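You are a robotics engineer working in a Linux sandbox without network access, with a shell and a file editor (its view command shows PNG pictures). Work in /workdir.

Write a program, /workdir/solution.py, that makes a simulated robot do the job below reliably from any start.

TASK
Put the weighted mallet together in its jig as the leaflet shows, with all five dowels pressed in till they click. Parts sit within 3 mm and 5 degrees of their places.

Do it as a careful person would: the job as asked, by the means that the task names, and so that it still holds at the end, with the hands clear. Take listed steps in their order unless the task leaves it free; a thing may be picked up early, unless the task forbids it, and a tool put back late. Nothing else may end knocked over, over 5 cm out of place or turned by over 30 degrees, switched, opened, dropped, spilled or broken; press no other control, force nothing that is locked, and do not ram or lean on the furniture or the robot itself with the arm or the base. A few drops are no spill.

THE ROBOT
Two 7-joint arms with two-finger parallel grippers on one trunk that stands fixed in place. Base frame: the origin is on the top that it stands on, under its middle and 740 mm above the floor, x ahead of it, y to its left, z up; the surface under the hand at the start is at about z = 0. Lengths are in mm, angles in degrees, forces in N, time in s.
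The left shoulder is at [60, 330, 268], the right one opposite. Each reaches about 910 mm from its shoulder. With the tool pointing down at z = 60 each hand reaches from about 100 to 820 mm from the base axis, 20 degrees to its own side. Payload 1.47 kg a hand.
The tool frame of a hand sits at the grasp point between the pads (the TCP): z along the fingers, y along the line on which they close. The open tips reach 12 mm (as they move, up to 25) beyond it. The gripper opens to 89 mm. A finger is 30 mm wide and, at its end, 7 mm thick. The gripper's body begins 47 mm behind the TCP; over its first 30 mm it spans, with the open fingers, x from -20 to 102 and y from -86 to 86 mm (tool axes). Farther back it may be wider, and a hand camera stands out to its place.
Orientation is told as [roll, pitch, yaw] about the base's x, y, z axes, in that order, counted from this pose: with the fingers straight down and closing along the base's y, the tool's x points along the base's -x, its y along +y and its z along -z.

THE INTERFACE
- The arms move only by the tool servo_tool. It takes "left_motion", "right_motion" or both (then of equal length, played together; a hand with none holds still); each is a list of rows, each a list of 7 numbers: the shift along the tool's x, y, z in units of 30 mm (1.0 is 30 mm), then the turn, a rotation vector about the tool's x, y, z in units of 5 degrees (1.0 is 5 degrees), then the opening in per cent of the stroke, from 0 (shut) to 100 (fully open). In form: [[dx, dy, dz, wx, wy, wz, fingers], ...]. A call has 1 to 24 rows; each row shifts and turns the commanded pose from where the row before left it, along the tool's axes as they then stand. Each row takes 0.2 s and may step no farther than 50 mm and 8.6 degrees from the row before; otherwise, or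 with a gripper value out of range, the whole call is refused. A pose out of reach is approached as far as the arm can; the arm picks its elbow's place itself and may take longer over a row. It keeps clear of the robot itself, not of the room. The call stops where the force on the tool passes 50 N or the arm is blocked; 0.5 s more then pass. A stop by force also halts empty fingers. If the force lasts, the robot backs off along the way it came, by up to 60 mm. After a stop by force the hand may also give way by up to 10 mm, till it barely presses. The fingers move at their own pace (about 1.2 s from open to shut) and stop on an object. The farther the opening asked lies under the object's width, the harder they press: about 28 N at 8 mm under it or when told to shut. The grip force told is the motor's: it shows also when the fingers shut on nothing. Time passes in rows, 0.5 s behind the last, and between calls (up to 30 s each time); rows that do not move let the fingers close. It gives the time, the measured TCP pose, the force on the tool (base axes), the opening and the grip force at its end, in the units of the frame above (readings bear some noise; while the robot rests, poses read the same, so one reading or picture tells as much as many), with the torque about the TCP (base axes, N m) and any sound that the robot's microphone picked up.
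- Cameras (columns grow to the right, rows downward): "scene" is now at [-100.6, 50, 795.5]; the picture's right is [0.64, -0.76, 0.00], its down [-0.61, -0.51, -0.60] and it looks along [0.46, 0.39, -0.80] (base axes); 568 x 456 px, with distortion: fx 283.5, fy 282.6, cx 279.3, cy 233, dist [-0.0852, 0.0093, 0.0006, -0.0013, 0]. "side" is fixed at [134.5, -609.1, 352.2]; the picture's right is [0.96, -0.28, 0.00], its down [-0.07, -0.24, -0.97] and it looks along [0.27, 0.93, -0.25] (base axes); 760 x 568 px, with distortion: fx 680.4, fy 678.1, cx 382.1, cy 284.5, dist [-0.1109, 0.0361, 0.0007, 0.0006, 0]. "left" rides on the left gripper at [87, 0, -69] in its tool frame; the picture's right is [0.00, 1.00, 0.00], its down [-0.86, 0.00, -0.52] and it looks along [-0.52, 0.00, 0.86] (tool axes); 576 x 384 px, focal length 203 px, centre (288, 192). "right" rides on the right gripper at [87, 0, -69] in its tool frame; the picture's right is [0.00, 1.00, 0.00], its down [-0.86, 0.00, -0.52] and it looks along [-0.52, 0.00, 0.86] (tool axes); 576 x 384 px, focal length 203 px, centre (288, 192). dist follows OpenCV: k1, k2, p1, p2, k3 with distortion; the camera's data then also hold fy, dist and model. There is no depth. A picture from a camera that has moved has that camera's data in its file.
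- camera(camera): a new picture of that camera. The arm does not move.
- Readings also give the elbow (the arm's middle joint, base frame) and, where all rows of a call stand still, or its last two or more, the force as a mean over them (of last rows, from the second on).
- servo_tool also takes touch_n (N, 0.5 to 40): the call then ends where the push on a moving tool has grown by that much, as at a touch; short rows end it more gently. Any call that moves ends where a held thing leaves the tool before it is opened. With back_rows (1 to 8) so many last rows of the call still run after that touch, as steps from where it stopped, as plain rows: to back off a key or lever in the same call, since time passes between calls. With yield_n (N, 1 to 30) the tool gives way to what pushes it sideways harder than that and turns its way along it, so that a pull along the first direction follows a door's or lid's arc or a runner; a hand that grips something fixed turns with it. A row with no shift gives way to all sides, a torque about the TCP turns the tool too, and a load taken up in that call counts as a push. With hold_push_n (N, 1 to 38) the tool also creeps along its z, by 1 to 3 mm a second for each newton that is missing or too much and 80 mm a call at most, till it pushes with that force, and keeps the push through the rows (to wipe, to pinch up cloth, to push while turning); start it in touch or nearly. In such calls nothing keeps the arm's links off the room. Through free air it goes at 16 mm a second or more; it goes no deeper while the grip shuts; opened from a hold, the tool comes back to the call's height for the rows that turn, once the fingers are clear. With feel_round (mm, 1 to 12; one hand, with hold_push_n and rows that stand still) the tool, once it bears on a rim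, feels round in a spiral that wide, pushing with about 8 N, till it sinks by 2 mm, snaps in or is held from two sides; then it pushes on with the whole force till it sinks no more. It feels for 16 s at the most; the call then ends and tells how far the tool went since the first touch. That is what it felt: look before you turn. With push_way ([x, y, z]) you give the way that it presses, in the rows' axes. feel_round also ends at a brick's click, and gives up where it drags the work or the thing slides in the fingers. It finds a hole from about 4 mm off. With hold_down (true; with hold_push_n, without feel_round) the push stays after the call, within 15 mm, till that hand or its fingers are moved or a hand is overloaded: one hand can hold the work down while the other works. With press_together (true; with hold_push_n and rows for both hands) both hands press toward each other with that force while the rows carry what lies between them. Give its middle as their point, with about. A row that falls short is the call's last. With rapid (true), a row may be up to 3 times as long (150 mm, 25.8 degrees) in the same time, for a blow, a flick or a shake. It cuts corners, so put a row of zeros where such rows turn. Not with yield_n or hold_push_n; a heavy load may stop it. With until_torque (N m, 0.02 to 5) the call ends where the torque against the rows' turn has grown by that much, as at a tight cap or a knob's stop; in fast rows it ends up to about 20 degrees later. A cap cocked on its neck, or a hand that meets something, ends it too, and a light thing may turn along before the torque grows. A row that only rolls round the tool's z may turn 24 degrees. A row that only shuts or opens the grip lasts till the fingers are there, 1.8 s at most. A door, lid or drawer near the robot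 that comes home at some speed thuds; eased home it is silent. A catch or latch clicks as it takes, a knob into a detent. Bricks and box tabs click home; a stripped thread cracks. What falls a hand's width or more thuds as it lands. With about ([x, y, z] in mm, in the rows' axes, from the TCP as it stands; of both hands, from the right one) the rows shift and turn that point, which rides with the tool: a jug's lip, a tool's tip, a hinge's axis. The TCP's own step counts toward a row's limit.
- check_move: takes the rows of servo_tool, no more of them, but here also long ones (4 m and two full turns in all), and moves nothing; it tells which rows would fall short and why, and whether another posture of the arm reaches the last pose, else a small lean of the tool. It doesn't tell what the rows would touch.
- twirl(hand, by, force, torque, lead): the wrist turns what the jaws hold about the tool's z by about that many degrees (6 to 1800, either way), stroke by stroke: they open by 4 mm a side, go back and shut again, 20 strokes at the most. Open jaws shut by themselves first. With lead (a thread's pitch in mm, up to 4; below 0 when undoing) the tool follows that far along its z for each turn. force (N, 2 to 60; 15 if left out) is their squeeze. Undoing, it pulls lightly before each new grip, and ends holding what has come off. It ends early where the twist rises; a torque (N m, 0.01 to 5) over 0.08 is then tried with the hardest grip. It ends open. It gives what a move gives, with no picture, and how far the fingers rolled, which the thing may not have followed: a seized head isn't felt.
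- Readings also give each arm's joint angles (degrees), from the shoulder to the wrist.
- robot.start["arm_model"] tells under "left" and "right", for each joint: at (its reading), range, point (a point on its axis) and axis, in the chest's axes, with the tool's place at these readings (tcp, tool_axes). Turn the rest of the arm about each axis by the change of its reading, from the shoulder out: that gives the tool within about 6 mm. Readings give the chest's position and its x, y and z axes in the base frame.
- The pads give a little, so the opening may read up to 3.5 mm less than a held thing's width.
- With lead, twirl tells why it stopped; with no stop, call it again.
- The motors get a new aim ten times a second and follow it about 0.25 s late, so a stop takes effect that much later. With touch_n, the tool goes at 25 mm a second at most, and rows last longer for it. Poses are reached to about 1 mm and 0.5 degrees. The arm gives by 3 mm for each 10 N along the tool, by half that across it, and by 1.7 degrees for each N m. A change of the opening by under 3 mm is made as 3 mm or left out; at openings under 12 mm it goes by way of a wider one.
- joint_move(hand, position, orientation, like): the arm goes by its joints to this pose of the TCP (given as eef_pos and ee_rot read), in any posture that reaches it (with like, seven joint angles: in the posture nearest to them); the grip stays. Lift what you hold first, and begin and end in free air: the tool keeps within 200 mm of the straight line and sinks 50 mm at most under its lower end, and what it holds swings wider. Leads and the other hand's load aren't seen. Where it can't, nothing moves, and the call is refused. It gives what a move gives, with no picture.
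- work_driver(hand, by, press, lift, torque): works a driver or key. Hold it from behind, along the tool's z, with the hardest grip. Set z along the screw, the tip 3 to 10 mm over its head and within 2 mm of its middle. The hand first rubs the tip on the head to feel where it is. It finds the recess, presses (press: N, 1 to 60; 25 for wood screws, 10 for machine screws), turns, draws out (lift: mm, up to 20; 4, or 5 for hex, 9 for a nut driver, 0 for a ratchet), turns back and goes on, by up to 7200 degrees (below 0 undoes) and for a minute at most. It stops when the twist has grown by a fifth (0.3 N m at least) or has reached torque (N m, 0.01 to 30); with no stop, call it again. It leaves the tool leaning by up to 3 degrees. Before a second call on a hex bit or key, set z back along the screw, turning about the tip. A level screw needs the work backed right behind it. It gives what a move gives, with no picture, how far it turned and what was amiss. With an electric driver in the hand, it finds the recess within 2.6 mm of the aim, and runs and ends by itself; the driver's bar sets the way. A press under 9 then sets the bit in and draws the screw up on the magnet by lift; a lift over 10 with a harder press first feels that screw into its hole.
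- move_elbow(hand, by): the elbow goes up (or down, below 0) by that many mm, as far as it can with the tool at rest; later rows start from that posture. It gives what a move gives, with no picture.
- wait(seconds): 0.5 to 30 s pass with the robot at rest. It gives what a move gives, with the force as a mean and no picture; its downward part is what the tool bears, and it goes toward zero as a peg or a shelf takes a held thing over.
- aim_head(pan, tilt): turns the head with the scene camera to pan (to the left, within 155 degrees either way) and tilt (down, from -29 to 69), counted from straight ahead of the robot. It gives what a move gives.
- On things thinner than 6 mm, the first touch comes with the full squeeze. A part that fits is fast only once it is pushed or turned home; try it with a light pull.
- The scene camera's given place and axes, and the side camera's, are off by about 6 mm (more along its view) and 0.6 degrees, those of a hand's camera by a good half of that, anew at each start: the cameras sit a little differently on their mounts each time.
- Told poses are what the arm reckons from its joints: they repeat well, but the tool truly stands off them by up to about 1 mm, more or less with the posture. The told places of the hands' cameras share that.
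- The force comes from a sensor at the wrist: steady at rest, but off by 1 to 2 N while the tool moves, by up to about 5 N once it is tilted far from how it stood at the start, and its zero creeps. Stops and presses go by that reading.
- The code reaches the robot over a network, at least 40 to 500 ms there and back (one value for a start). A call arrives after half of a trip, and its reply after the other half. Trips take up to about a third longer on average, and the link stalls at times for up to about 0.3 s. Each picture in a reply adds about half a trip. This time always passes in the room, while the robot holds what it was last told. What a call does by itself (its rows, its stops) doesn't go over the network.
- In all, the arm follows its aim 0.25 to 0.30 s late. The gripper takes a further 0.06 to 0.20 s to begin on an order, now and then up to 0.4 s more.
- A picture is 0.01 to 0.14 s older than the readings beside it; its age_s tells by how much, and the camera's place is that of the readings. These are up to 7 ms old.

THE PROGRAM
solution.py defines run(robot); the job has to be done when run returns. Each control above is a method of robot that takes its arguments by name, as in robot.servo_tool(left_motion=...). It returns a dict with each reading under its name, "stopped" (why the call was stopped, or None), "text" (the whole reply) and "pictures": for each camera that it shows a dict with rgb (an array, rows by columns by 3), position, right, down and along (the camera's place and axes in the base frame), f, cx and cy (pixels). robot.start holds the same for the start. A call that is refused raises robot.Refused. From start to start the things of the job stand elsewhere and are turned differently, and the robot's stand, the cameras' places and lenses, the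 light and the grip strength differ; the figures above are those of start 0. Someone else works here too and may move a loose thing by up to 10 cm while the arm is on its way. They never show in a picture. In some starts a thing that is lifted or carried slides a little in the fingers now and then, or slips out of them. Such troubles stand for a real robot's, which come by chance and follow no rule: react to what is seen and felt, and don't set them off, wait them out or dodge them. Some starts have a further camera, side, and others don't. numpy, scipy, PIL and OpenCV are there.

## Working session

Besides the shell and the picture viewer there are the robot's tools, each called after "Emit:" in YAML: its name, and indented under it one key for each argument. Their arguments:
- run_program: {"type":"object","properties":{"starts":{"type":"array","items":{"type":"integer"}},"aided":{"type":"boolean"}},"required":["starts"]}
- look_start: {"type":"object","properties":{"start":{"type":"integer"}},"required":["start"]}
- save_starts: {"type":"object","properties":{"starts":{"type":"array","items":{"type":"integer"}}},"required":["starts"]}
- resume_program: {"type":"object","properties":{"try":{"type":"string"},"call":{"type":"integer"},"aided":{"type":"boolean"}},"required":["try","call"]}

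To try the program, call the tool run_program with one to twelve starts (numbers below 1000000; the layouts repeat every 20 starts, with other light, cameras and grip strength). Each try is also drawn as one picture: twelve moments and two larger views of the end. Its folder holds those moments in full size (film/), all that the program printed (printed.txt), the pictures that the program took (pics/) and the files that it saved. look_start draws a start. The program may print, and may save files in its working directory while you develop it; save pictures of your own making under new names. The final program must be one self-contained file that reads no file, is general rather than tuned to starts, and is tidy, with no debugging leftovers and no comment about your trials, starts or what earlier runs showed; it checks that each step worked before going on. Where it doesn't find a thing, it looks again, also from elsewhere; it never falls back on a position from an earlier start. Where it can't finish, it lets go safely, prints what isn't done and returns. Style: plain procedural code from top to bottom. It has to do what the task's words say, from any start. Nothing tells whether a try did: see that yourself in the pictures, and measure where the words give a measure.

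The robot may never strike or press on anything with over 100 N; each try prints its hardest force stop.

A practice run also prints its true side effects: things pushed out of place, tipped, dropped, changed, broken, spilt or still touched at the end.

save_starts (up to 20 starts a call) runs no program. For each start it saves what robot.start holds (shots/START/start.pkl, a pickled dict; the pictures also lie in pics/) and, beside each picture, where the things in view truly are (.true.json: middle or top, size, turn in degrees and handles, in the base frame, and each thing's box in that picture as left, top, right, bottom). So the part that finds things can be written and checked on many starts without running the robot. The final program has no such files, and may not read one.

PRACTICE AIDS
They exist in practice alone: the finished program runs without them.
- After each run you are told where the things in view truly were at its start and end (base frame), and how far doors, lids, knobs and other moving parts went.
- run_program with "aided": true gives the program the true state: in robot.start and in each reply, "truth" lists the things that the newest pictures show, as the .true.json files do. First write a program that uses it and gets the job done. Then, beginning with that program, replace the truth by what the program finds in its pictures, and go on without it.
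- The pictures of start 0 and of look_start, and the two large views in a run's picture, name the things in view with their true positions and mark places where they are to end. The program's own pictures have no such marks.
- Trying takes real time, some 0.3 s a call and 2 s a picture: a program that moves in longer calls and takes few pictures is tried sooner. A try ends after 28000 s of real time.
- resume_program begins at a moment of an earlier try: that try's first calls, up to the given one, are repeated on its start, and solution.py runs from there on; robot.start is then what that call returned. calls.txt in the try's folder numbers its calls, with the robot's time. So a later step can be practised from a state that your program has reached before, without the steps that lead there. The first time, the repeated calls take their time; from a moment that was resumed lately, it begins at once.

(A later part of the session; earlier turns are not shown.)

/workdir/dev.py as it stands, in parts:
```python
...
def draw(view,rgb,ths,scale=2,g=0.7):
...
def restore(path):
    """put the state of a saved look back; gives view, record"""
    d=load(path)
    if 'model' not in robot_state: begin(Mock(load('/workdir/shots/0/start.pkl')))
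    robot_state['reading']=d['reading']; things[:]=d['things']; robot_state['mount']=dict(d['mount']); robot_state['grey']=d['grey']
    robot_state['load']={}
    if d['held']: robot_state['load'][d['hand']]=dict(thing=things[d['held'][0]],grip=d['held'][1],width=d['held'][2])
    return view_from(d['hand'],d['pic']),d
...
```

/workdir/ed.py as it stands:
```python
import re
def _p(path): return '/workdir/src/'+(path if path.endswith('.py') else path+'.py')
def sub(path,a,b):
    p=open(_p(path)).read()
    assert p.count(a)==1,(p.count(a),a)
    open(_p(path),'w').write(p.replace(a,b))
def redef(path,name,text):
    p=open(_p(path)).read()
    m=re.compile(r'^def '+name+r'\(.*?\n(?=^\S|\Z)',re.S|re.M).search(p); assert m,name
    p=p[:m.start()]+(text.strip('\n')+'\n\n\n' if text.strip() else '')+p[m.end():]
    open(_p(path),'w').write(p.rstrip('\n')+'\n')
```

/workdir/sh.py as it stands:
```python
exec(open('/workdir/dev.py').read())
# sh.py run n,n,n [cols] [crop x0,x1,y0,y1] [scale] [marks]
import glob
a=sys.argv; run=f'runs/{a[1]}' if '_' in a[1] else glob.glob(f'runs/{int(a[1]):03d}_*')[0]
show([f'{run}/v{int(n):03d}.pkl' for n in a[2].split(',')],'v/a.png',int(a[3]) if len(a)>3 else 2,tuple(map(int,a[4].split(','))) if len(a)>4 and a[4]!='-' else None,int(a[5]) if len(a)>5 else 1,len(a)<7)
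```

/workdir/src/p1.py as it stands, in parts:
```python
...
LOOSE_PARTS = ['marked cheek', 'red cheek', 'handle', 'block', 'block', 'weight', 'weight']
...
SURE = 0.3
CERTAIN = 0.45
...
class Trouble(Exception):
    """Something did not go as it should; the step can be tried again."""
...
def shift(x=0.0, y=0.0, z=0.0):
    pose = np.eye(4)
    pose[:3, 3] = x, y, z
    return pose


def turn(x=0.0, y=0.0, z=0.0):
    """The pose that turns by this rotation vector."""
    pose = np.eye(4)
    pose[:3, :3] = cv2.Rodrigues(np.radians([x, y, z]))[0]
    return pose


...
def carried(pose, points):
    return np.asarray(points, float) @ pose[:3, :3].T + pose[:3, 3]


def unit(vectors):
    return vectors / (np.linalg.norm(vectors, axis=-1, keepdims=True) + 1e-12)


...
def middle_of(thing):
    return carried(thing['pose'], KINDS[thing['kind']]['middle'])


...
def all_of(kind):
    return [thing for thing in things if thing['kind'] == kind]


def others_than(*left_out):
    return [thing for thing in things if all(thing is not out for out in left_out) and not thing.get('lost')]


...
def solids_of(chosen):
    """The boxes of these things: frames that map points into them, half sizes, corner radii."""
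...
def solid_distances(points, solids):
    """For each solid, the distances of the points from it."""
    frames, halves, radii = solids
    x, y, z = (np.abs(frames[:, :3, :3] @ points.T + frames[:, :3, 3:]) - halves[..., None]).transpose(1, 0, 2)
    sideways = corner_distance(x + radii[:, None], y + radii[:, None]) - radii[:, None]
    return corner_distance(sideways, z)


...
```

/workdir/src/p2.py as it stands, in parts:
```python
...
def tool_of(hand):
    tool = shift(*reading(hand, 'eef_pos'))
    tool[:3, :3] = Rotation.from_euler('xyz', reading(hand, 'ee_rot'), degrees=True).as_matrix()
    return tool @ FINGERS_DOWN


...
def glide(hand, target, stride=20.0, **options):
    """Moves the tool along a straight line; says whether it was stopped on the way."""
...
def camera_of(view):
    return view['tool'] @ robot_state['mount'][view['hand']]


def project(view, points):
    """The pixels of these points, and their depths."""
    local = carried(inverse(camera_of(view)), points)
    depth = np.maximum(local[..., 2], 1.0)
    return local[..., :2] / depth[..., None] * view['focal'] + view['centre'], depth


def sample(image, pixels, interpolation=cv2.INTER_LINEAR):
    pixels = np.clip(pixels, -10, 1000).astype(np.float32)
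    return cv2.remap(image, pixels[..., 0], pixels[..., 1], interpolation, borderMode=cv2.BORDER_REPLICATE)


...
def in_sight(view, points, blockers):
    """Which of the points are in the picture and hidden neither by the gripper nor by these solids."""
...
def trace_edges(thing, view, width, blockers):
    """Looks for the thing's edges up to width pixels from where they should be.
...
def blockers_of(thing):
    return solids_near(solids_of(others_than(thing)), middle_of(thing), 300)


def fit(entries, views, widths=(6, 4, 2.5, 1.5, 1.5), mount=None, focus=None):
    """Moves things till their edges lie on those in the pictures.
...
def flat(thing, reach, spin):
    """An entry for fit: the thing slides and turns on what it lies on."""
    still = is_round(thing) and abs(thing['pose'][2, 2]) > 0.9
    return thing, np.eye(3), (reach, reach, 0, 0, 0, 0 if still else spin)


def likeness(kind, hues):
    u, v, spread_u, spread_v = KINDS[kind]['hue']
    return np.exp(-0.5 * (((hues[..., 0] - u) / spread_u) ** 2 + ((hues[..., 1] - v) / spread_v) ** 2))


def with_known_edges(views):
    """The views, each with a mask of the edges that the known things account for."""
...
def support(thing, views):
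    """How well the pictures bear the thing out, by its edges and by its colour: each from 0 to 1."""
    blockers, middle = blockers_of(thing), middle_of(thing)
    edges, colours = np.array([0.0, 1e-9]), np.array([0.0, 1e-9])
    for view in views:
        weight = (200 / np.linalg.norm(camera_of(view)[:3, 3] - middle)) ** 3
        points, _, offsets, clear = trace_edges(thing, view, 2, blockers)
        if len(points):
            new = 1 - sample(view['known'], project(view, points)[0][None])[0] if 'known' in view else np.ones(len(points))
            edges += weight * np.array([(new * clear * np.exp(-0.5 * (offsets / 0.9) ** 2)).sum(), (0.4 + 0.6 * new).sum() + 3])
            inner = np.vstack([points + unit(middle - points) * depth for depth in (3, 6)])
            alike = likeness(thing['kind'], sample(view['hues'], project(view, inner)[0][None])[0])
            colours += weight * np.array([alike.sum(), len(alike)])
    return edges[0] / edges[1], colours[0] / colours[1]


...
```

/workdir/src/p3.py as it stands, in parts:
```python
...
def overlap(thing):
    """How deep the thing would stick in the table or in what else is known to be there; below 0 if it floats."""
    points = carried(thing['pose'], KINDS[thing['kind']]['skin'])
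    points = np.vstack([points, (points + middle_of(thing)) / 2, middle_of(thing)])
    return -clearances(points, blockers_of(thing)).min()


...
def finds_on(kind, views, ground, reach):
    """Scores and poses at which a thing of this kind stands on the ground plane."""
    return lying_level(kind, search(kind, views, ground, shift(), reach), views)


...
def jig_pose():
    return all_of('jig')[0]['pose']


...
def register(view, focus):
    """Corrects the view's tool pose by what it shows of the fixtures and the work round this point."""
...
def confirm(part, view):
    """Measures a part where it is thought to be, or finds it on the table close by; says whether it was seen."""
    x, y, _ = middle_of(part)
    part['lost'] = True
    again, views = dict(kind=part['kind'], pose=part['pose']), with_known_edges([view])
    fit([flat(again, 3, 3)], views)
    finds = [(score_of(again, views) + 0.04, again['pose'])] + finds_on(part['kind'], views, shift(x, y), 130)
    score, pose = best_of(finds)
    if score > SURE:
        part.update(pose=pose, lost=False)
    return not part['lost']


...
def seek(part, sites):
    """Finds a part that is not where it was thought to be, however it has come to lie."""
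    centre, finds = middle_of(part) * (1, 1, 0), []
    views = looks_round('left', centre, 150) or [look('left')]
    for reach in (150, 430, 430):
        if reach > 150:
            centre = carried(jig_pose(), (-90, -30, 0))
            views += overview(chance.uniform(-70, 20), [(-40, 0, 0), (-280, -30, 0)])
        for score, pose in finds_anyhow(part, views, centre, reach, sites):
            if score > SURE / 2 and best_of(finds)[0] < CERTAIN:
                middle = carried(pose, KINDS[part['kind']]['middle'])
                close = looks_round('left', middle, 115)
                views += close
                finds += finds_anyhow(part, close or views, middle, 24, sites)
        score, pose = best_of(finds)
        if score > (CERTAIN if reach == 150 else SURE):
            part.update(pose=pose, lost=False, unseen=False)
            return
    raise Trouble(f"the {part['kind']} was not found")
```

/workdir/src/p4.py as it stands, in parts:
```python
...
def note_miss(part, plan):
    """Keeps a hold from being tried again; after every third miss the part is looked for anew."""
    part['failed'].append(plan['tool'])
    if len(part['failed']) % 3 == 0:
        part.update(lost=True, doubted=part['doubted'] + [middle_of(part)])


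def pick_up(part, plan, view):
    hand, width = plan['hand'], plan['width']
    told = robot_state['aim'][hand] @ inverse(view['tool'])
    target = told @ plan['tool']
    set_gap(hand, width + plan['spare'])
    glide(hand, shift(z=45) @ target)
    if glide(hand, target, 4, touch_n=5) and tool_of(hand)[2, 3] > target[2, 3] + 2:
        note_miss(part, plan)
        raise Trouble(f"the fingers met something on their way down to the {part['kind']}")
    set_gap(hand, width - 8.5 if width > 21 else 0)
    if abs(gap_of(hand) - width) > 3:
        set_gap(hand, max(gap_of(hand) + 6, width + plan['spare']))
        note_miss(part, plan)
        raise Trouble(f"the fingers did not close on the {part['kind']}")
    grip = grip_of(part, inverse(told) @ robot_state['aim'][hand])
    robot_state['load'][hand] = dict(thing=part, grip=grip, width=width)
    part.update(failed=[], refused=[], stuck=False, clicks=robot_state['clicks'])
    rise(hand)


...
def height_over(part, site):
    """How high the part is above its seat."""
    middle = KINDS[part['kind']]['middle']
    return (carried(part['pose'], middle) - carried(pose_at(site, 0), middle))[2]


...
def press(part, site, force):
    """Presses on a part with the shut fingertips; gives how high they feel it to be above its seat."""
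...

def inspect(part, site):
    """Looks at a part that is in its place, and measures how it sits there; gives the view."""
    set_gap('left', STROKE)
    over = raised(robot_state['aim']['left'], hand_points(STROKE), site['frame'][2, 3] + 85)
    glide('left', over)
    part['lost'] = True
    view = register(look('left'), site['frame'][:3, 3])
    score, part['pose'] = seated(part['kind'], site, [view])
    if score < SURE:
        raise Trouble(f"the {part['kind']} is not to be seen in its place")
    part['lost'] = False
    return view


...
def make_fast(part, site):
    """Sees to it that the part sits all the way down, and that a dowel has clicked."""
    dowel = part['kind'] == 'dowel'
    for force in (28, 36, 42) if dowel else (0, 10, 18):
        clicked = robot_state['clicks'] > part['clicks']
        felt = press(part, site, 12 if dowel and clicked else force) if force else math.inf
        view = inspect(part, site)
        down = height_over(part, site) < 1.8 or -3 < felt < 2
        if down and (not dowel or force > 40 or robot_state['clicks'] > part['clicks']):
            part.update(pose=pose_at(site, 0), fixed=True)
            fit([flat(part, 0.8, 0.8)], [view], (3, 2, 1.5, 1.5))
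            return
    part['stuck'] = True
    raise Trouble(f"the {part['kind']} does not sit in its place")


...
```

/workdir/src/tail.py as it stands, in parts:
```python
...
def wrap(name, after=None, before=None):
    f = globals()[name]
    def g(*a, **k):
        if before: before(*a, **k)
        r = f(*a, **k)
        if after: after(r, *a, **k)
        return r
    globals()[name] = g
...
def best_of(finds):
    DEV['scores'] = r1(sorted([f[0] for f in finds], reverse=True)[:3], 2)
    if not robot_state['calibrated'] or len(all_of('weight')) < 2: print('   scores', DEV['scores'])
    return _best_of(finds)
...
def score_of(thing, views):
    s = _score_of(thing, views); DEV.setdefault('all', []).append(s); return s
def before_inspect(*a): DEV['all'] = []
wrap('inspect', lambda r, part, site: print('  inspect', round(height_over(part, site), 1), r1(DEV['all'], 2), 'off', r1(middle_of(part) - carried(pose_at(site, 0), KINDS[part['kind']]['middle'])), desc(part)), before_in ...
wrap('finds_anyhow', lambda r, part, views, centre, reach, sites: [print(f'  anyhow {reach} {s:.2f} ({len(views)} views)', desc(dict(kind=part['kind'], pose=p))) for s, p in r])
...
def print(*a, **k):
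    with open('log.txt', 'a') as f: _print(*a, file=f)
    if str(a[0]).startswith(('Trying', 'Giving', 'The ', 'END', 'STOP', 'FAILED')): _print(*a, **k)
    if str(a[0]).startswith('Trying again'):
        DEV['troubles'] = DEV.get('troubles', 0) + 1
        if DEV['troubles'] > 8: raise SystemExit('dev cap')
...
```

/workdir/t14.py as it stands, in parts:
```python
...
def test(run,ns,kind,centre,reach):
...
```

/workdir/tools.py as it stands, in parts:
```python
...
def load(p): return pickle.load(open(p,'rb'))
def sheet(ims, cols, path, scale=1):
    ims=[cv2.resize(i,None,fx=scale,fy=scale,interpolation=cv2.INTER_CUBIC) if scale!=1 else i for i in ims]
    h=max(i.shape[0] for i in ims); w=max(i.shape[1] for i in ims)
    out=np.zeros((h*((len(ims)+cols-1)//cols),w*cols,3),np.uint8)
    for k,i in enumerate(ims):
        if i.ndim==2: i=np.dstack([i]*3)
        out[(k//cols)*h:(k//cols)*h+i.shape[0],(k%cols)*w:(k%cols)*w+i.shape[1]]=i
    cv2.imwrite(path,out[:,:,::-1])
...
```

```bash
cd /workdir && python sh.py 018_start105 8,9 2 - 1; grep -v "^ *$" runs/018_start119/log.txt | cut -c1-160 | grep -v "jm \|look " | awk '/STEP \(.weight/{p=1} p' | grep -v "grip 0" | sed 's/stopped in row.*//' | head -60
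```

```text
STEP ('weight', 0, 41) [696s] real 477
  confirm True [0.75, 0.71] weight [283.0, -134.5, 10.5] yaw 0.4 tilt 0.0 | err [1.0, -0.5, -0.5] ttilt 0
  pick left final head 0 tilt 0 w 20+12 tcp [0.0, 0.0, 34.1]
  lowered True height 13.2 (release 14, entry 22)
  inspect 2.7 [0.6, 0.61, 0.61, 0.19, 0.09, 0.18, 0.09] off [-0.5, 0.1, 2.7] weight [463.8, 241.8, 39.2] yaw 0.9 tilt 0.0 | err [-1.2, -0.2, 2.2] ttilt 0
    servo [463.9, 242.1, 71.9] aim [463.8, 241.8, 65.4] F [-0.3, 0.1, 0.7] gap 0.0  
  pushed to 10 N: tcp z 71.9 clicks 5
  pressed 10: felt 0.5
  inspect 0.0 [0.84, 0.54, 0.54, 0.11, 0.3, 0.27, 0.27] off [0.2, 0.2, 0.0] weight [464.5, 241.8, 36.5] yaw 0.9 tilt 0.1 | err [-0.5, 0.8, -0.5] ttilt 0
STEP ('weight', 0, -41) [762s] real 521
  confirm True [0.73, 0.69, 0.05] weight [474.0, -82.0, 10.5] yaw 0.4 tilt 0.0 | err [1.0, -0.0, -0.5] ttilt 0
  pick left final head 0 tilt 0 w 20+12 tcp [0.0, 0.0, 34.1]
Trying again, as the weight slipped out of the fingers.
  seek weight [467.3, 155.7, 93.0] yaw 1.1 tilt 0.5 | err [2.3, -85.3, 56.0] ttilt 0 [790s]
  anyhow 150 0.29 (3 views) weight [494.5, 124.6, 25.3] yaw -105.8 tilt 91.5 | err [0.5, 0.6, -0.7] ttilt 90
  anyhow 150 0.15 (3 views) weight [465.7, 159.2, 40.0] yaw 0.9 tilt 0.0 | err [-28.3, 35.2, 14.0] ttilt 90
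  anyhow 24 0.29 (3 views) weight [494.4, 124.5, 26.0] yaw 3.8 tilt 90.0 | err [0.4, 0.5, 0.0] ttilt 90
  anyhow 24 0.15 (3 views) weight [465.8, 159.1, 40.0] yaw 0.9 tilt 0.0 | err [-28.2, 35.1, 14.0] ttilt 90
  anyhow 430 0.18 (16 views) weight [494.5, 125.9, 26.5] yaw 0.0 tilt 0.0 | err [0.5, 1.9, 0.5] ttilt 90
  anyhow 430 0.16 (16 views) weight [465.7, 159.0, 40.0] yaw 0.9 tilt 0.1 | err [-28.3, 35.0, 14.0] ttilt 90
  anyhow 24 0.31 (3 views) weight [494.6, 124.5, 26.0] yaw 2.4 tilt 90.0 | err [0.6, 0.5, 0.0] ttilt 90
  anyhow 24 0.16 (3 views) weight [465.7, 159.1, 40.2] yaw 0.9 tilt 0.0 | err [-28.3, 35.1, 14.2] ttilt 90
  seek found weight [494.6, 124.5, 26.0] yaw 2.4 tilt 90.0 | err [0.6, 0.5, 0.0] ttilt 90
  planning took 14
  confirm True [0.43, 0.0] weight [495.3, 125.6, 26.0] yaw 2.4 tilt 90.0 | err [1.3, 1.6, 0.0] ttilt 90
  planning took 10
  pick left spare [355.0, 146.0, 16.0] head -88 tilt 0 w 21+11 tcp [-20.1, -10.6, 10.5]
Trying again, as the weight slipped out of the fingers.
  seek weight [495.1, 124.6, 92.9] yaw -87.7 tilt 90.0 | err [1.1, 0.6, 66.9] ttilt 90 [993s]
  anyhow 150 0.30 (3 views) weight [492.2, 123.9, 26.0] yaw 1.2 tilt 90.0 | err [0.2, -0.1, 0.0] ttilt 90
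  anyhow 150 0.18 (3 views) weight [465.6, 158.8, 39.8] yaw 0.9 tilt 0.0 | err [-26.4, 34.8, 13.8] ttilt 90
  anyhow 24 0.34 (3 views) weight [492.2, 124.0, 26.0] yaw 0.7 tilt 90.0 | err [0.2, -0.0, 0.0] ttilt 90
  anyhow 24 0.14 (3 views) weight [465.8, 159.2, 40.0] yaw 0.9 tilt 0.0 | err [-26.2, 35.2, 14.0] ttilt 90
  anyhow 430 0.32 (16 views) weight [492.4, 124.0, 26.0] yaw 1.2 tilt 90.0 | err [0.4, -0.0, 0.0] ttilt 90
  anyhow 430 0.16 (16 views) weight [465.8, 158.9, 39.9] yaw 0.9 tilt 0.1 | err [-26.2, 34.9, 13.9] ttilt 90
  anyhow 24 0.33 (3 views) weight [492.1, 123.7, 26.0] yaw 1.6 tilt 90.0 | err [0.1, -0.3, 0.0] ttilt 90
  anyhow 24 0.16 (3 views) weight [465.8, 159.1, 39.9] yaw 0.9 tilt 0.0 | err [-26.2, 35.1, 13.9] ttilt 90
  seek found weight [492.2, 124.0, 26.0] yaw 0.7 tilt 90.0 | err [0.2, -0.0, 0.0] ttilt 90
  planning took 11
  confirm True [0.4, 0.0] weight [492.3, 124.7, 26.0] yaw 0.9 tilt 90.0 | err [0.3, 0.7, 0.0] ttilt 90
  planning took 9
  pick left spare [355.0, 146.0, 16.0] head -89 tilt 0 w 21+11 tcp [-20.1, -10.6, 10.5]
    servo [365.3, 146.0, 47.2] aim [365.6, 145.9, 43.1] F [0.3, 0.1, 0.2] gap 20.8  
  planning took 8
  confirm True [0.57, 0.0] weight [354.8, 146.1, 26.0] yaw 89.9 tilt 90.0 | err [-0.2, 0.1, 0.0] ttilt 90
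  planning took 8
  pick left spare [354.0, 254.0, 16.0] head -90 tilt 45 w 20+11 tcp [-23.3, 0.0, 17.6]
    servo [371.2, 270.2, 44.4] aim [370.7, 270.4, 43.6] F [0.7, -0.8, -0.3] gap 19.5  
  confirm True [0.64, 0.0, 0.0] weight [353.0, 254.1, 26.5] yaw -134.6 tilt 0.0 | err [-1.0, 0.1, -0.5] ttilt 0
  pick left final head 0 tilt 0 w 20+12 tcp [0.0, 0.0, 34.1]
  lowered True height 13.9 (release 14, entry 22)
  inspect 3.1 [0.61, 0.62, 0.63, 0.19, 0.12, 0.19, 0.11] off [-0.6, 0.1, 3.1] weight [465.2, 159.5, 39.6] yaw 0.9 tilt 0.0 | err [0.2, 0.5, 2.6] ttilt 0
    servo [465.1, 159.3, 72.0] aim [465.2, 159.5, 65.4] F [-0.4, 0.1, 0.8] gap 0.0  
  pushed to 10 N: tcp z 72.0 clicks 5
  pressed 10: felt 0.6
  inspect 0.2 [0.84, 0.56, 0.55, 0.17, 0.18, 0.33, 0.23] off [-0.6, 0.2, 0.2] weight [465.2, 159.5, 36.7] yaw 0.9 tilt 0.1 | err [0.2, 0.5, -0.3] ttilt 0
STEP ('red cheek', 0, 0) [1328s] real 853
  confirm True [0.88, 0.84, 0.31] red cheek [461.3, 496.2, 9.0] yaw 64.3 tilt 0.0 | err [0.3, 0.2, 0.0] dyaw 0.3 ttilt 0
  pick left final head -26 tilt 0 w 58.0+12 tcp [0.0, -21.4, 24.1]
    servo [465.5, 221.1, 73.0] aim [465.5, 220.9, 70.0] F [0.1, -0.1, 0.4] gap 57.9  
```

View /workdir/v/a.png

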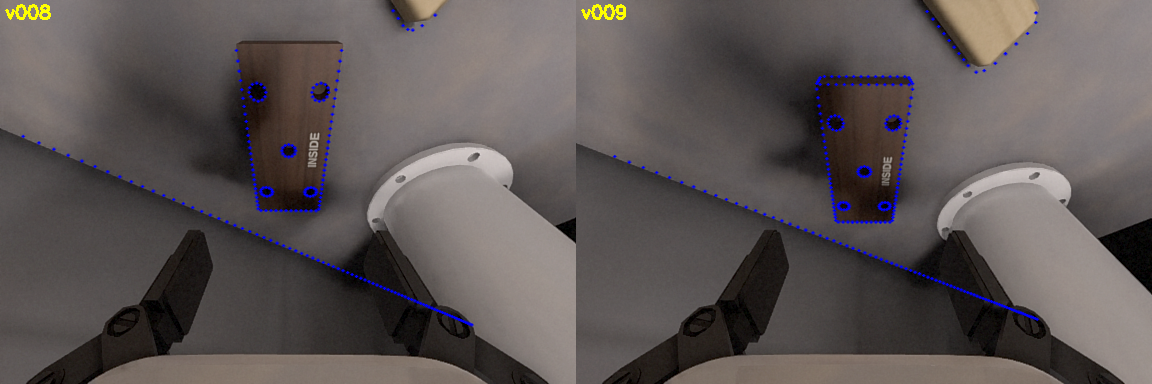

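```bash
cd /workdir && cp solution.py /tmp/sol_keep.py && cat > solution.py <<'E'
def run(robot):
    print({k: robot.start[k] for k in ('left_finger_gap', 'left_grasp_force', 'left_eef_pos', 'left_contact_force', 'stopped')})
    r = robot.wait(seconds=1)
    print({k: r[k] for k in ('left_finger_gap', 'left_grasp_force')})
E
cat > t27.py <<'E'
exec(open('/workdir/dev.py').read())
import glob,random
rows=[];wood=[]
fs=sorted(glob.glob('runs/01[4-8]_*/v*.pkl')); random.seed(1); random.shuffle(fs)
for f in fs[:1500]:
    d=load(f)
    if not d['truth'] or d['held']: continue
    tw=[i for i in d['truth'] if i['name']=='brass weight']
    ws=[t for t in d['things'] if t['kind']=='weight' and not t.get('fixed') and any(np.linalg.norm(carried(t['pose'],(0,0,10.5))-i['centre'])<2.5 for i in tw)]
    if not ws: continue
    v,d=restore(f)
    for w in all_of('weight'):
        m=middle_of(w)
        if w.get('fixed') or not any(np.linalg.norm(m-i['centre'])<2.5 for i in tw) or np.linalg.norm(camera_of(v)[:3,3]-m)>260: continue
        pts,_,off,cl=trace_edges(w,v,2,blockers_of(w))
        if len(pts)<12: continue
        inner=np.vstack([pts+unit(m-pts)*k for k in (3,6)])
        h=sample(v['hues'],project(v,inner)[0][None])[0]
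        rows.append((f,m[2],h,(cl*np.exp(-0.5*(off/0.9)**2)).sum()/(len(pts)+3)))
    j=jig_pose(); pts=carried(j,np.c_[np.random.uniform(-180,-40,40),np.random.uniform(-80,80,40),np.full(40,16)])
    pts=pts[in_sight(v,pts,solids_of(others_than(all_of('jig')[0])))]
    if len(pts): wood.append(sample(v['hues'],project(v,pts)[0][None])[0])
pickle.dump((rows,np.vstack(wood)),open('/tmp/hue.pkl','wb')); print(len(rows))
E
python t27.py
```

```text
272
```

Emit:
resume_program:
  try: "018_start105"
  call: 40
  aided: true

```text
start 105: the program ran to its end; ended at 91 s after 1 calls; force stops 0; side effects: none; picture: runs/019_start105/film.png
truly, at the start (base frame, mm): marked cheek middle [213.0, 362.0, 9.0], turned -54.0 degrees; mallet handle middle [329.0, 242.0, 11.0], turned -93.0 degrees; red cheek middle [449.0, 376.0, 9.0], turned -90.0 degrees; core block middle [98.0, -188.0, 11.0], turned 160.0 degrees; brass weight middle [461.0, -37.0, 11.0], turned 1.0 degrees; core block middle [538.0, -184.0, 11.0], turned -159.0 degrees; brass weight middle [437.0, -109.0, 11.0], turned -121.0 degrees; dowel middle [258.0, -38.0, 31.0], turned -90.0 degrees; dowel middle [294.0, -82.0, 31.0], turned -90.0 degrees; dowel middle [330.0, -38.0, 31.0], turned -90.0 degrees; dowel middle [366.0, -82.0, 31.0], turned -90.0 degrees; dowel middle [402.0, -38.0, 31.0], turned -90.0 degrees; leaflet middle [601.0, 84.0, 133.0], turned -93.0 degrees; vice screw middle [326.0, -301.0, 18.0], turned -89.0 degrees; vice screw middle [326.0, -371.0, 18.0], turned -91.0 degrees
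truly, at the end (base frame, mm): marked cheek middle [213.0, 362.0, 9.0], turned -54.0 degrees; mallet handle middle [329.0, 242.0, 11.0], turned -93.0 degrees; red cheek middle [449.0, 376.0, 9.0], turned -90.0 degrees; core block middle [98.0, -188.0, 11.0], turned 160.0 degrees; brass weight middle [461.0, -37.0, 11.0], turned 1.0 degrees; core block middle [538.0, -184.0, 11.0], turned -159.0 degrees; brass weight middle [437.0, -109.0, 11.0], turned -121.0 degrees; dowel middle [258.0, -38.0, 31.0], turned -90.0 degrees; dowel middle [294.0, -82.0, 31.0], turned -90.0 degrees; dowel middle [330.0, -38.0, 31.0], turned -90.0 degrees; dowel middle [366.0, -82.0, 31.0], turned -90.0 degrees; dowel middle [402.0, -38.0, 31.0], turned -90.0 degrees; vice screw middle [326.0, -436.0, 18.0], turned -88.0 degrees; vice screw middle [326.0, -371.0, 18.0], turned -91.0 degrees; vice screw middle [326.0, -301.0, 18.0], turned -89.0 degrees; leaflet middle [624.0, -610.0, 133.0], turned -90.0 degrees
{'left_finger_gap': 50.0, 'left_grasp_force': 0.2, 'left_eef_pos': [200.2, 377.8, 43.2], 'left_contact_force': [0.9, -0.1, -0.1], 'stopped': None}
{'left_finger_gap': 50.0, 'left_grasp_force': 0.0}
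```

```bash
cd /workdir && cp /tmp/sol_keep.py solution.py && python - <<'E'
import pickle,numpy as np,cv2
rows,wood=pickle.load(open('/tmp/hue.pkl','rb'))
H=np.vstack([r[2] for r in rows]); onjig=np.concatenate([[r[1]>15]*len(r[2]) for r in rows])
print(len(H),onjig.sum())
for lo,hi in ((2,2.8),(2.8,3.1),(3.1,3.4),(3.4,3.7),(3.7,4),(4,4.3),(4.3,4.6),(4.6,6)):
    s=f'{lo}-{hi}'
    for name,A in (('table',H[~onjig]),('jig',H[onjig]),('wood',wood)):
        a=A[(A[:,2]>=lo)&(A[:,2]<hi)]
        s+=f' | {name} n={len(a):5d} '+(f'u {np.percentile(a[:,0],[10,50,90]).round(2)} v {np.percentile(a[:,1],[10,50,90]).round(2)}' if len(a)>10 else '')
    print(s)
E
```

```text
22382 2790
2-2.8 | table n=  684 u [0.24 0.31 0.37] v [0.48 0.72 0.96] | jig n=  929 u [0.29 0.35 0.43] v [0.31 0.66 0.96] | wood n=   78 u [0.13 0.19 0.3 ] v [0.17 0.28 0.39]
2.8-3.1 | table n= 1203 u [0.25 0.28 0.32] v [0.72 1.05 1.2 ] | jig n=  537 u [0.27 0.31 0.39] v [0.63 0.99 1.16] | wood n=   80 u [0.14 0.18 0.26] v [0.26 0.35 0.46]
3.1-3.4 | table n= 1229 u [0.23 0.26 0.29] v [0.73 1.03 1.22] | jig n=  300 u [0.25 0.28 0.35] v [0.8  1.08 1.22] | wood n=  118 u [0.14 0.18 0.25] v [0.22 0.34 0.41]
3.4-3.7 | table n= 2188 u [0.22 0.25 0.27] v [0.68 1.02 1.17] | jig n=  238 u [0.23 0.25 0.32] v [0.66 1.06 1.22] | wood n=  209 u [0.13 0.16 0.23] v [0.19 0.32 0.37]
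3.7-4 | table n= 3389 u [0.21 0.24 0.26] v [0.61 0.97 1.12] | jig n=  115 u [0.22 0.24 0.27] v [0.75 1.01 1.14] | wood n=  609 u [0.12 0.14 0.18] v [0.24 0.3  0.34]
4-4.3 | table n= 2375 u [0.2  0.23 0.25] v [0.63 0.96 1.06] | jig n=   26 u [0.2  0.23 0.24] v [0.94 1.06 1.14] | wood n= 2018 u [0.13 0.14 0.16] v [0.26 0.29 0.32]
4.3-4.6 | table n= 2550 u [0.2  0.22 0.23] v [0.83 0.95 1.02] | jig n=   46 u [0.19 0.22 0.24] v [0.88 0.98 1.03] | wood n= 7012 u [0.13 0.14 0.16] v [0.26 0.3  0.32]
4.6-6 | table n= 5974 u [-0.02  0.15  0.21] v [0.23 0.84 1.  ] | jig n=  599 u [0.13 0.18 0.2 ] v [0.79 0.92 1.  ] | wood n= 8043 u [0.13 0.14 0.15] v [0.27 0.3  0.32]
```

```bash
cd /workdir && python - <<'E'
import pickle,numpy as np,cv2
rows,wood=pickle.load(open('/tmp/hue.pkl','rb'))
def lk(h,u=0.24,v=1.03,su=0.13,sv=0.35): return np.exp(-0.5*(((h[:,0]-u)/su)**2+((h[:,1]-v)/sv)**2))
def c0(h): return lk(h).mean()
def c1(h): w=np.clip((h[:,2]-2.3)/0.9,0.05,1); return (w*lk(h)).sum()/w.sum()
def c2(h): w=np.clip((h[:,2]-2.3)/0.9,0.05,1); return (w*lk(h,0.26,1.0,0.14,0.33)).sum()/w.sum()
def c3(h):
    k=1-6/np.exp(h[:,2]); w=k**2
    g=h.copy(); g[:,1]=h[:,1]/np.clip(k/0.8,0.4,1)
    return (w*lk(g,0.26,1.03,0.14,0.35)).sum()/w.sum()
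R=sorted(rows,key=lambda r:c0(r[2]))
for r in R[:16]: print(r[0][5:],round(r[1]),f'edge {r[3]:.2f}',*(f'{c(r[2]):.2f}' for c in (c0,c1,c2,c3)),'bright',np.percentile(r[2][:,2],[10,50,90]).round(1))
for lo,hi in ((2,2.8),(2.8,3.4),(3.4,6)):
    w=wood[(wood[:,2]>lo)&(wood[:,2]<hi)]; print('wood',lo,*(f'{c(w):.2f}' for c in (c0,c1,c2,c3)))
print(np.sort([r[3] for r in rows])[:30].round(2))
E
```

```text
018_start105/v027.pkl 10 edge 0.60 0.00 0.00 0.00 0.00 bright [5.4 5.4 5.4]
014_start11/v031.pkl 10 edge 0.51 0.01 0.01 0.01 0.01 bright [5.4 5.5 5.5]
014_start11/v062.pkl 10 edge 0.60 0.01 0.01 0.01 0.01 bright [5.3 5.4 5.5]
016_start111/v039.pkl 10 edge 0.57 0.02 0.02 0.02 0.02 bright [5.5 5.5 5.5]
016_start112/v027.pkl 10 edge 0.71 0.03 0.03 0.02 0.02 bright [5.  5.5 5.5]
018_start108/v028.pkl 10 edge 0.71 0.03 0.03 0.02 0.02 bright [5.3 5.5 5.5]
018_start120/v032.pkl 10 edge 0.67 0.04 0.04 0.04 0.04 bright [4.8 5.4 5.5]
016_start107/v026.pkl 10 edge 0.64 0.05 0.05 0.04 0.04 bright [4.9 5.4 5.5]
018_start105/v027.pkl 10 edge 0.68 0.06 0.06 0.06 0.06 bright [4.7 5.3 5.4]
018_start100/v033.pkl 10 edge 0.69 0.09 0.09 0.08 0.08 bright [4.6 5.4 5.4]
018_start102/v033.pkl 10 edge 0.56 0.09 0.09 0.09 0.08 bright [4.  5.3 5.4]
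016_start103/v037.pkl 10 edge 0.49 0.12 0.12 0.12 0.11 bright [4.6 5.3 5.4]
018_start105/v032.pkl 10 edge 0.77 0.13 0.13 0.14 0.12 bright [3.9 5.4 5.5]
014_start11/v026.pkl 10 edge 0.81 0.14 0.14 0.14 0.13 bright [4.  5.3 5.4]
014_start11/v029.pkl 10 edge 0.80 0.15 0.15 0.14 0.13 bright [4.  5.3 5.4]
018_start102/v022.pkl 10 edge 0.65 0.17 0.17 0.18 0.15 bright [3.5 5.3 5.4]
wood 2 0.10 0.12 0.11 0.22
wood 2.8 0.13 0.13 0.12 0.15
wood 3.4 0.08 0.08 0.07 0.08
[0.07 0.1  0.11 0.15 0.15 0.18 0.19 0.19 0.2  0.25 0.25 0.27 0.27 0.27
 0.28 0.28 0.29 0.3  0.3  0.31 0.31 0.32 0.33 0.34 0.34 0.37 0.38 0.38
 0.38 0.39]
```

```bash
cd /workdir && python - <<'E'
exec(open('ed.py').read())
sub('p2','''            alike = likeness(thing['kind'], sample(view['hues'], project(view, inner)[0][None])[0])
            colours += weight * np.array([alike.sum(), len(alike)])
''','''            hues = sample(view['hues'], project(view, inner)[0][None])[0]
            well_lit = np.interp(hues[:, 2], (2.4, 3.3, 5.1, 5.4), (0.04, 1, 1, 0.04))
            colours += weight * np.array([well_lit @ likeness(thing['kind'], hues), well_lit.sum()])
''')
sub('p3','''    finds = [(score_of(again, views) + 0.04, again['pose'])] + finds_on(part['kind'], views, shift(x, y), 130)
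    score, pose = best_of(finds)
''','''    unmoved = max(score_of(again, views), 0.7 * support(again, views)[0]) + 0.04
    score, pose = best_of([(unmoved, again['pose'])] + finds_on(part['kind'], views, shift(x, y), 130))
''')
sub('p4','''    if glide(hand, target, 4, touch_n=5) and tool_of(hand)[2, 3] > target[2, 3] + 2:
        note_miss(part, plan)
        raise Trouble(f"the fingers met something on their way down to the {part['kind']}")
''','''    glide(hand, target, 4, touch_n=5)
    if np.linalg.norm(tool_of(hand)[:3, 3] - target[:3, 3]) > 2.5:
        note_miss(part, plan)
        raise Trouble(f"the fingers did not get down to the {part['kind']}")
''')
E
cat > t28.py <<'E'
exec(open('/workdir/dev.py').read())
import glob,re
# every confirm view: score at the true place, and best score of 'again' at places where the part is not
import collections
S=collections.defaultdict(list); N=collections.defaultdict(list)
rng=np.random.default_rng(0)
for f in sorted(glob.glob(sys.argv[1])):
    d=load(f)
    if d['tag'][0]!='line_up_over': continue
    v,d=restore(f); tcp=v['tool'][:3,3]
    c=[t for t in things if t['kind'] in LOOSE_PARTS+['dowel'] and not t.get('fixed') and not t.get('lost')]
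    p=min(c,key=lambda t:solid_distances(np.array([tcp*(1,1,0)+(0,0,25)]),solids_of([t])).min())
    if not any(np.linalg.norm(middle_of(p)-i['centre'])<4 for i in d['truth']): continue
    v=register(v,middle_of(p)); p['lost']=True; vs=with_known_edges([v])
    a=dict(kind=p['kind'],pose=p['pose']); fit([flat(a,3,3)],vs); e,cc=support(a,vs)
    S[p['kind']].append((round(max(e*min(1,cc/.5),.7*e)+.04,2),round(e,2),round(cc,2),f[5:-4]))
    if p['kind'] in('weight','dowel'):
      for k in range(3):
        ang=rng.uniform(0,7); r=rng.uniform(28,60)
        a=dict(kind=p['kind'],pose=shift(r*np.cos(ang),r*np.sin(ang))@p['pose'])
        if overlap(a)>3: continue
        fit([flat(a,3,3)],vs); e,cc=support(a,vs); N[p['kind']].append(round(max(e*min(1,cc/.5),.7*e)+.04,2))
for k in S: print(k,sorted(S[k])[:3],'\n    false',sorted(N[k])[::-1][:6],len(N[k]))
E
(python t28.py 'runs/018_*/v*.pkl' > /tmp/a.txt & python t28.py 'runs/01[456]_*/v*.pkl' > /tmp/b.txt; wait); cat /tmp/a.txt /tmp/b.txt | sed 's/np.float64//g'; cat t14.py
```

```text
marked cheek [((0.73), (0.69), (0.85), '018_start109/v009'), ((0.75), (0.71), (0.85), '018_start119/v009'), ((0.78), (0.74), (0.74), '018_start103/v009')] 
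    false [] 0
dowel [((0.52), (0.58), (0.41), '018_start109/v013'), ((0.55), (0.57), (0.45), '018_start103/v013'), ((0.56), (0.55), (0.47), '018_start118/v013')] 
    false [(0.2), (0.18), (0.17), (0.16), (0.16), (0.15)] 79
handle [((0.67), (0.63), (0.82), '018_start109/v059'), ((0.68), (0.64), (0.8), '018_start118/v034'), ((0.69), (0.65), (0.81), '018_start117/v035')] 
    false [] 0
block [((0.78), (0.74), (0.79), '018_start118/v039'), ((0.81), (0.77), (0.79), '018_start117/v039'), ((0.81), (0.77), (0.82), '018_start103/v039')] 
    false [] 0
weight [((0.4), (0.36), (0.89), '018_start119/v106'), ((0.43), (0.39), (0.89), '018_start119/v083'), ((0.44), (0.57), (0.27), '018_start118/v061')] 
    false [(0.23), (0.22), (0.21), (0.21), (0.2), (0.17)] 90
red cheek [((0.8), (0.76), (0.84), '018_start100/v063'), ((0.82), (0.78), (0.68), '018_start118/v074'), ((0.83), (0.79), (0.76), '018_start103/v060')] 
    false [] 0
marked cheek [((0.62), (0.58), (0.8), '016_start110/v009'), ((0.64), (0.6), (0.84), '014_start9/v016'), ((0.65), (0.61), (0.83), '014_start9/v009')] 
    false [] 0
dowel [((0.49), (0.45), (0.59), '014_start8/v055'), ((0.49), (0.45), (0.75), '014_start11/v032'), ((0.51), (0.47), (0.89), '014_start11/v031')] 
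    false [(0.44), (0.27), (0.22), (0.21), (0.2), (0.2)] 147
handle [((0.63), (0.59), (0.84), '014_start9/v084'), ((0.64), (0.6), (0.81), '016_start110/v039'), ((0.64), (0.6), (0.88), '015_start17/v045')] 
    false [] 0
block [((0.77), (0.73), (0.78), '015_start17/v056'), ((0.81), (0.77), (0.92), '014_start9/v092'), ((0.82), (0.78), (0.87), '015_start17/v057')] 
    false [] 0
weight [((0.53), (0.49), (0.72), '014_start9/v097'), ((0.54), (0.5), (0.91), '016_start110/v066'), ((0.59), (0.55), (0.71), '015_start38/v068')] 
    false [(0.17), (0.17), (0.16), (0.15), (0.15), (0.15)] 104
red cheek [((0.78), (0.74), (0.76), '014_start9/v108'), ((0.81), (0.77), (0.78), '016_start104/v057'), ((0.81), (0.77), (0.82), '016_start113/v064')] 
    false [] 0
exec(open('/workdir/dev.py').read())
def test(run,ns,kind,centre,reach):
    first_views(run)
    vs=[restore(f'runs/{run}/v{n:03d}.pkl')[0] for n in ns]
    part=[t for t in all_of(kind) if t.get('lost')][-1]; part['doubted']=[]
    sites=[site_of(s) for s in STEPS if s[0]==kind]+(empty_rack_holes() if kind=='dowel' else [])
    sites=[s for s in sites if not any(in_place(t,s) for t in all_of(kind) if not t.get('lost'))]
    t0=time.time(); r=finds_anyhow(part,vs,np.array(centre,float),reach,sites)
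    print(run,ns,kind,'t %.1f'%(time.time()-t0))
    for s,p in r:
        t=dict(kind=kind,pose=p); print('   %.2f first %.2f'%(s,score_of(t,robot_state['first views'])),tell(t))
if __name__=='__main__':
  test('011_start2',(290,291,292),'weight',(464,392,0),150)
  test('011_start2',(67,68,69),'dowel',(484,309,0),150)
  test('011_start2',(70,71,72),'dowel',(524,308,17),24)
  test('011_start2',(82,83,84),'dowel',(453,-89,5),24)
  test('011_start1',(27,28,29),'dowel',(307,12,0),150)
  test('011_start1',(50,51,52),'dowel',(444,105,0),150)
```

```bash
cd /workdir && python - <<'E'
exec(open('ed.py').read())
sub('p4','''        felt = press(part, site, 12 if dowel and clicked else force) if force else math.inf
        view = inspect(part, site)
        down = height_over(part, site) < 1.8 or -3 < felt < 2
''','''        felt = force > 0 and -3 < press(part, site, 12 if dowel and clicked else force) < 2
        view = inspect(part, site, dowel and felt)
        down = felt or height_over(part, site) < 1.8
''')
sub('p4','''def inspect(part, site):
    """Looks at a part that is in its place, and measures how it sits there; gives the view."""''','''def inspect(part, site, known_there):
    """Looks at a part that should be in its place, and measures how it sits there; gives the view."""''')
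sub('p4','''    if score < SURE:
        raise Trouble(f"the {part['kind']} is not to be seen''','''    if score < SURE and not known_there:
        raise Trouble(f"the {part['kind']} is not to be seen''')
sub('p3','''    for reach in (150, 430, 430):
''','''    for reach, least in ((150, CERTAIN), (430, SURE), (430, 0.7 * SURE)):
''')
sub('p3','''        if score > (CERTAIN if reach == 150 else SURE):''','''        if score > least:''')
sub('tail',"wrap('inspect', lambda r, part, site: ","wrap('inspect', lambda r, part, site, known: ")
E
python t14.py | cut -c1-120; python - <<'E'
exec(open('/workdir/t14.py').read().split("if __name__")[0])
import re
L_=[l for l in open('runs/018_start119/log.txt')]
print([l.strip()[:24] for l in L_ if 'look ' in l and 60<int(l.split()[1])<70])
test('018_start119',(64,65,66),'weight',(467,155,0),150)
E
```

```text
011_start2 (290, 291, 292) weight t 2.6
   0.63 first 0.01 weight [464.2 392.2  39.5] tilt 0.0 head 0/31
   0.15 first 0.02 weight [463.3 308.9  39.4] tilt 0.1 head 0/161
011_start2 (67, 68, 69) dowel t 5.0
   0.34 first 0.03 dowel [526.6 307.8  21. ] tilt 90.0 head 177/177
   0.16 first 0.02 dowel [506.9 326.9  43. ] tilt 0.0 head 0/0
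011_start2 (70, 71, 72) dowel t 1.9
   0.31 first 0.02 dowel [523.9 307.7  17.7] tilt 57.1 head 175/174
   0.04 first 0.00 dowel [515.  284.6  43. ] tilt 0.0 head 0/0
011_start2 (82, 83, 84) dowel t 1.1
   0.08 first 0.35 dowel [453.3 -88.9   5. ] tilt 90.0 head 90/90
   0.03 first 0.04 dowel [ 446.  -121.1    5. ] tilt 90.0 head -0/-0
011_start1 (27, 28, 29) dowel t 4.4
   0.54 first 0.00 dowel [308.2  12.4  30.8] tilt 0.1 head 0/86
   0.19 first 0.05 dowel [439.8 -41.   27. ] tilt 90.0 head 0/0
011_start1 (50, 51, 52) dowel t 4.8
   0.48 first 0.11 dowel [408.5 125.7  21. ] tilt 90.0 head 76/76
   0.15 first 0.10 dowel [354.9 -17.1  49. ] tilt 0.0 head 0/0
['look 61 look_at [794s]', 'look 62 look_at [798s]', 'look 63 look_at [803s]', 'look 64 look_at [814s]', 'look 65 look_at [818s]', 'look 66 look_at [823s]', 'look 67 look_at [832s]', 'look 68 look_at [837s]', 'look 69 look_at [841s]']
018_start119 (64, 65, 66) weight t 2.9
   0.26 first 0.00 weight [494.4 124.6  26.1] tilt 91.4 head 111/4
   0.20 first 0.02 weight [465.5 158.8  39.8] tilt 0.0 head 1/-156
```

```bash
cd /workdir && python - <<'E'
exec(open('/workdir/dev.py').read())
ims=[[],[]]
for n in (64,65,66,83):
    v,d=restore(f'runs/018_start119/v{n:03d}.pkl')
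    w=dict(kind='weight',pose=shift(494.5,124.5,26)@turn(z=2.4)@turn(y=90)@shift(z=-10.5))
    for t in all_of('weight'):
        if not t.get('fixed'): t['lost']=True
    print(np.round(support(w,with_known_edges([v])),2), np.round(support(w,[v]),2))
    c=np.round(project(v,middle_of(w))[0]).astype(int)
    for marks in (0,1):
        im=draw(v,d['pic']['rgb'],[w] if marks else [],4)
        ims[marks].append(np.ascontiguousarray(im[(c[1]-35)*4:(c[1]+35)*4,(c[0]-35)*4:(c[0]+35)*4]))
sheet(ims[0]+ims[1],4,'v/a.png')
E
```

```text
[0.34 0.78] [0.51 0.78]
[0.29 0.81] [0.53 0.81]
[0.18 0.79] [0.4  0.79]
[0.35 0.89] [0.49 0.89]
```

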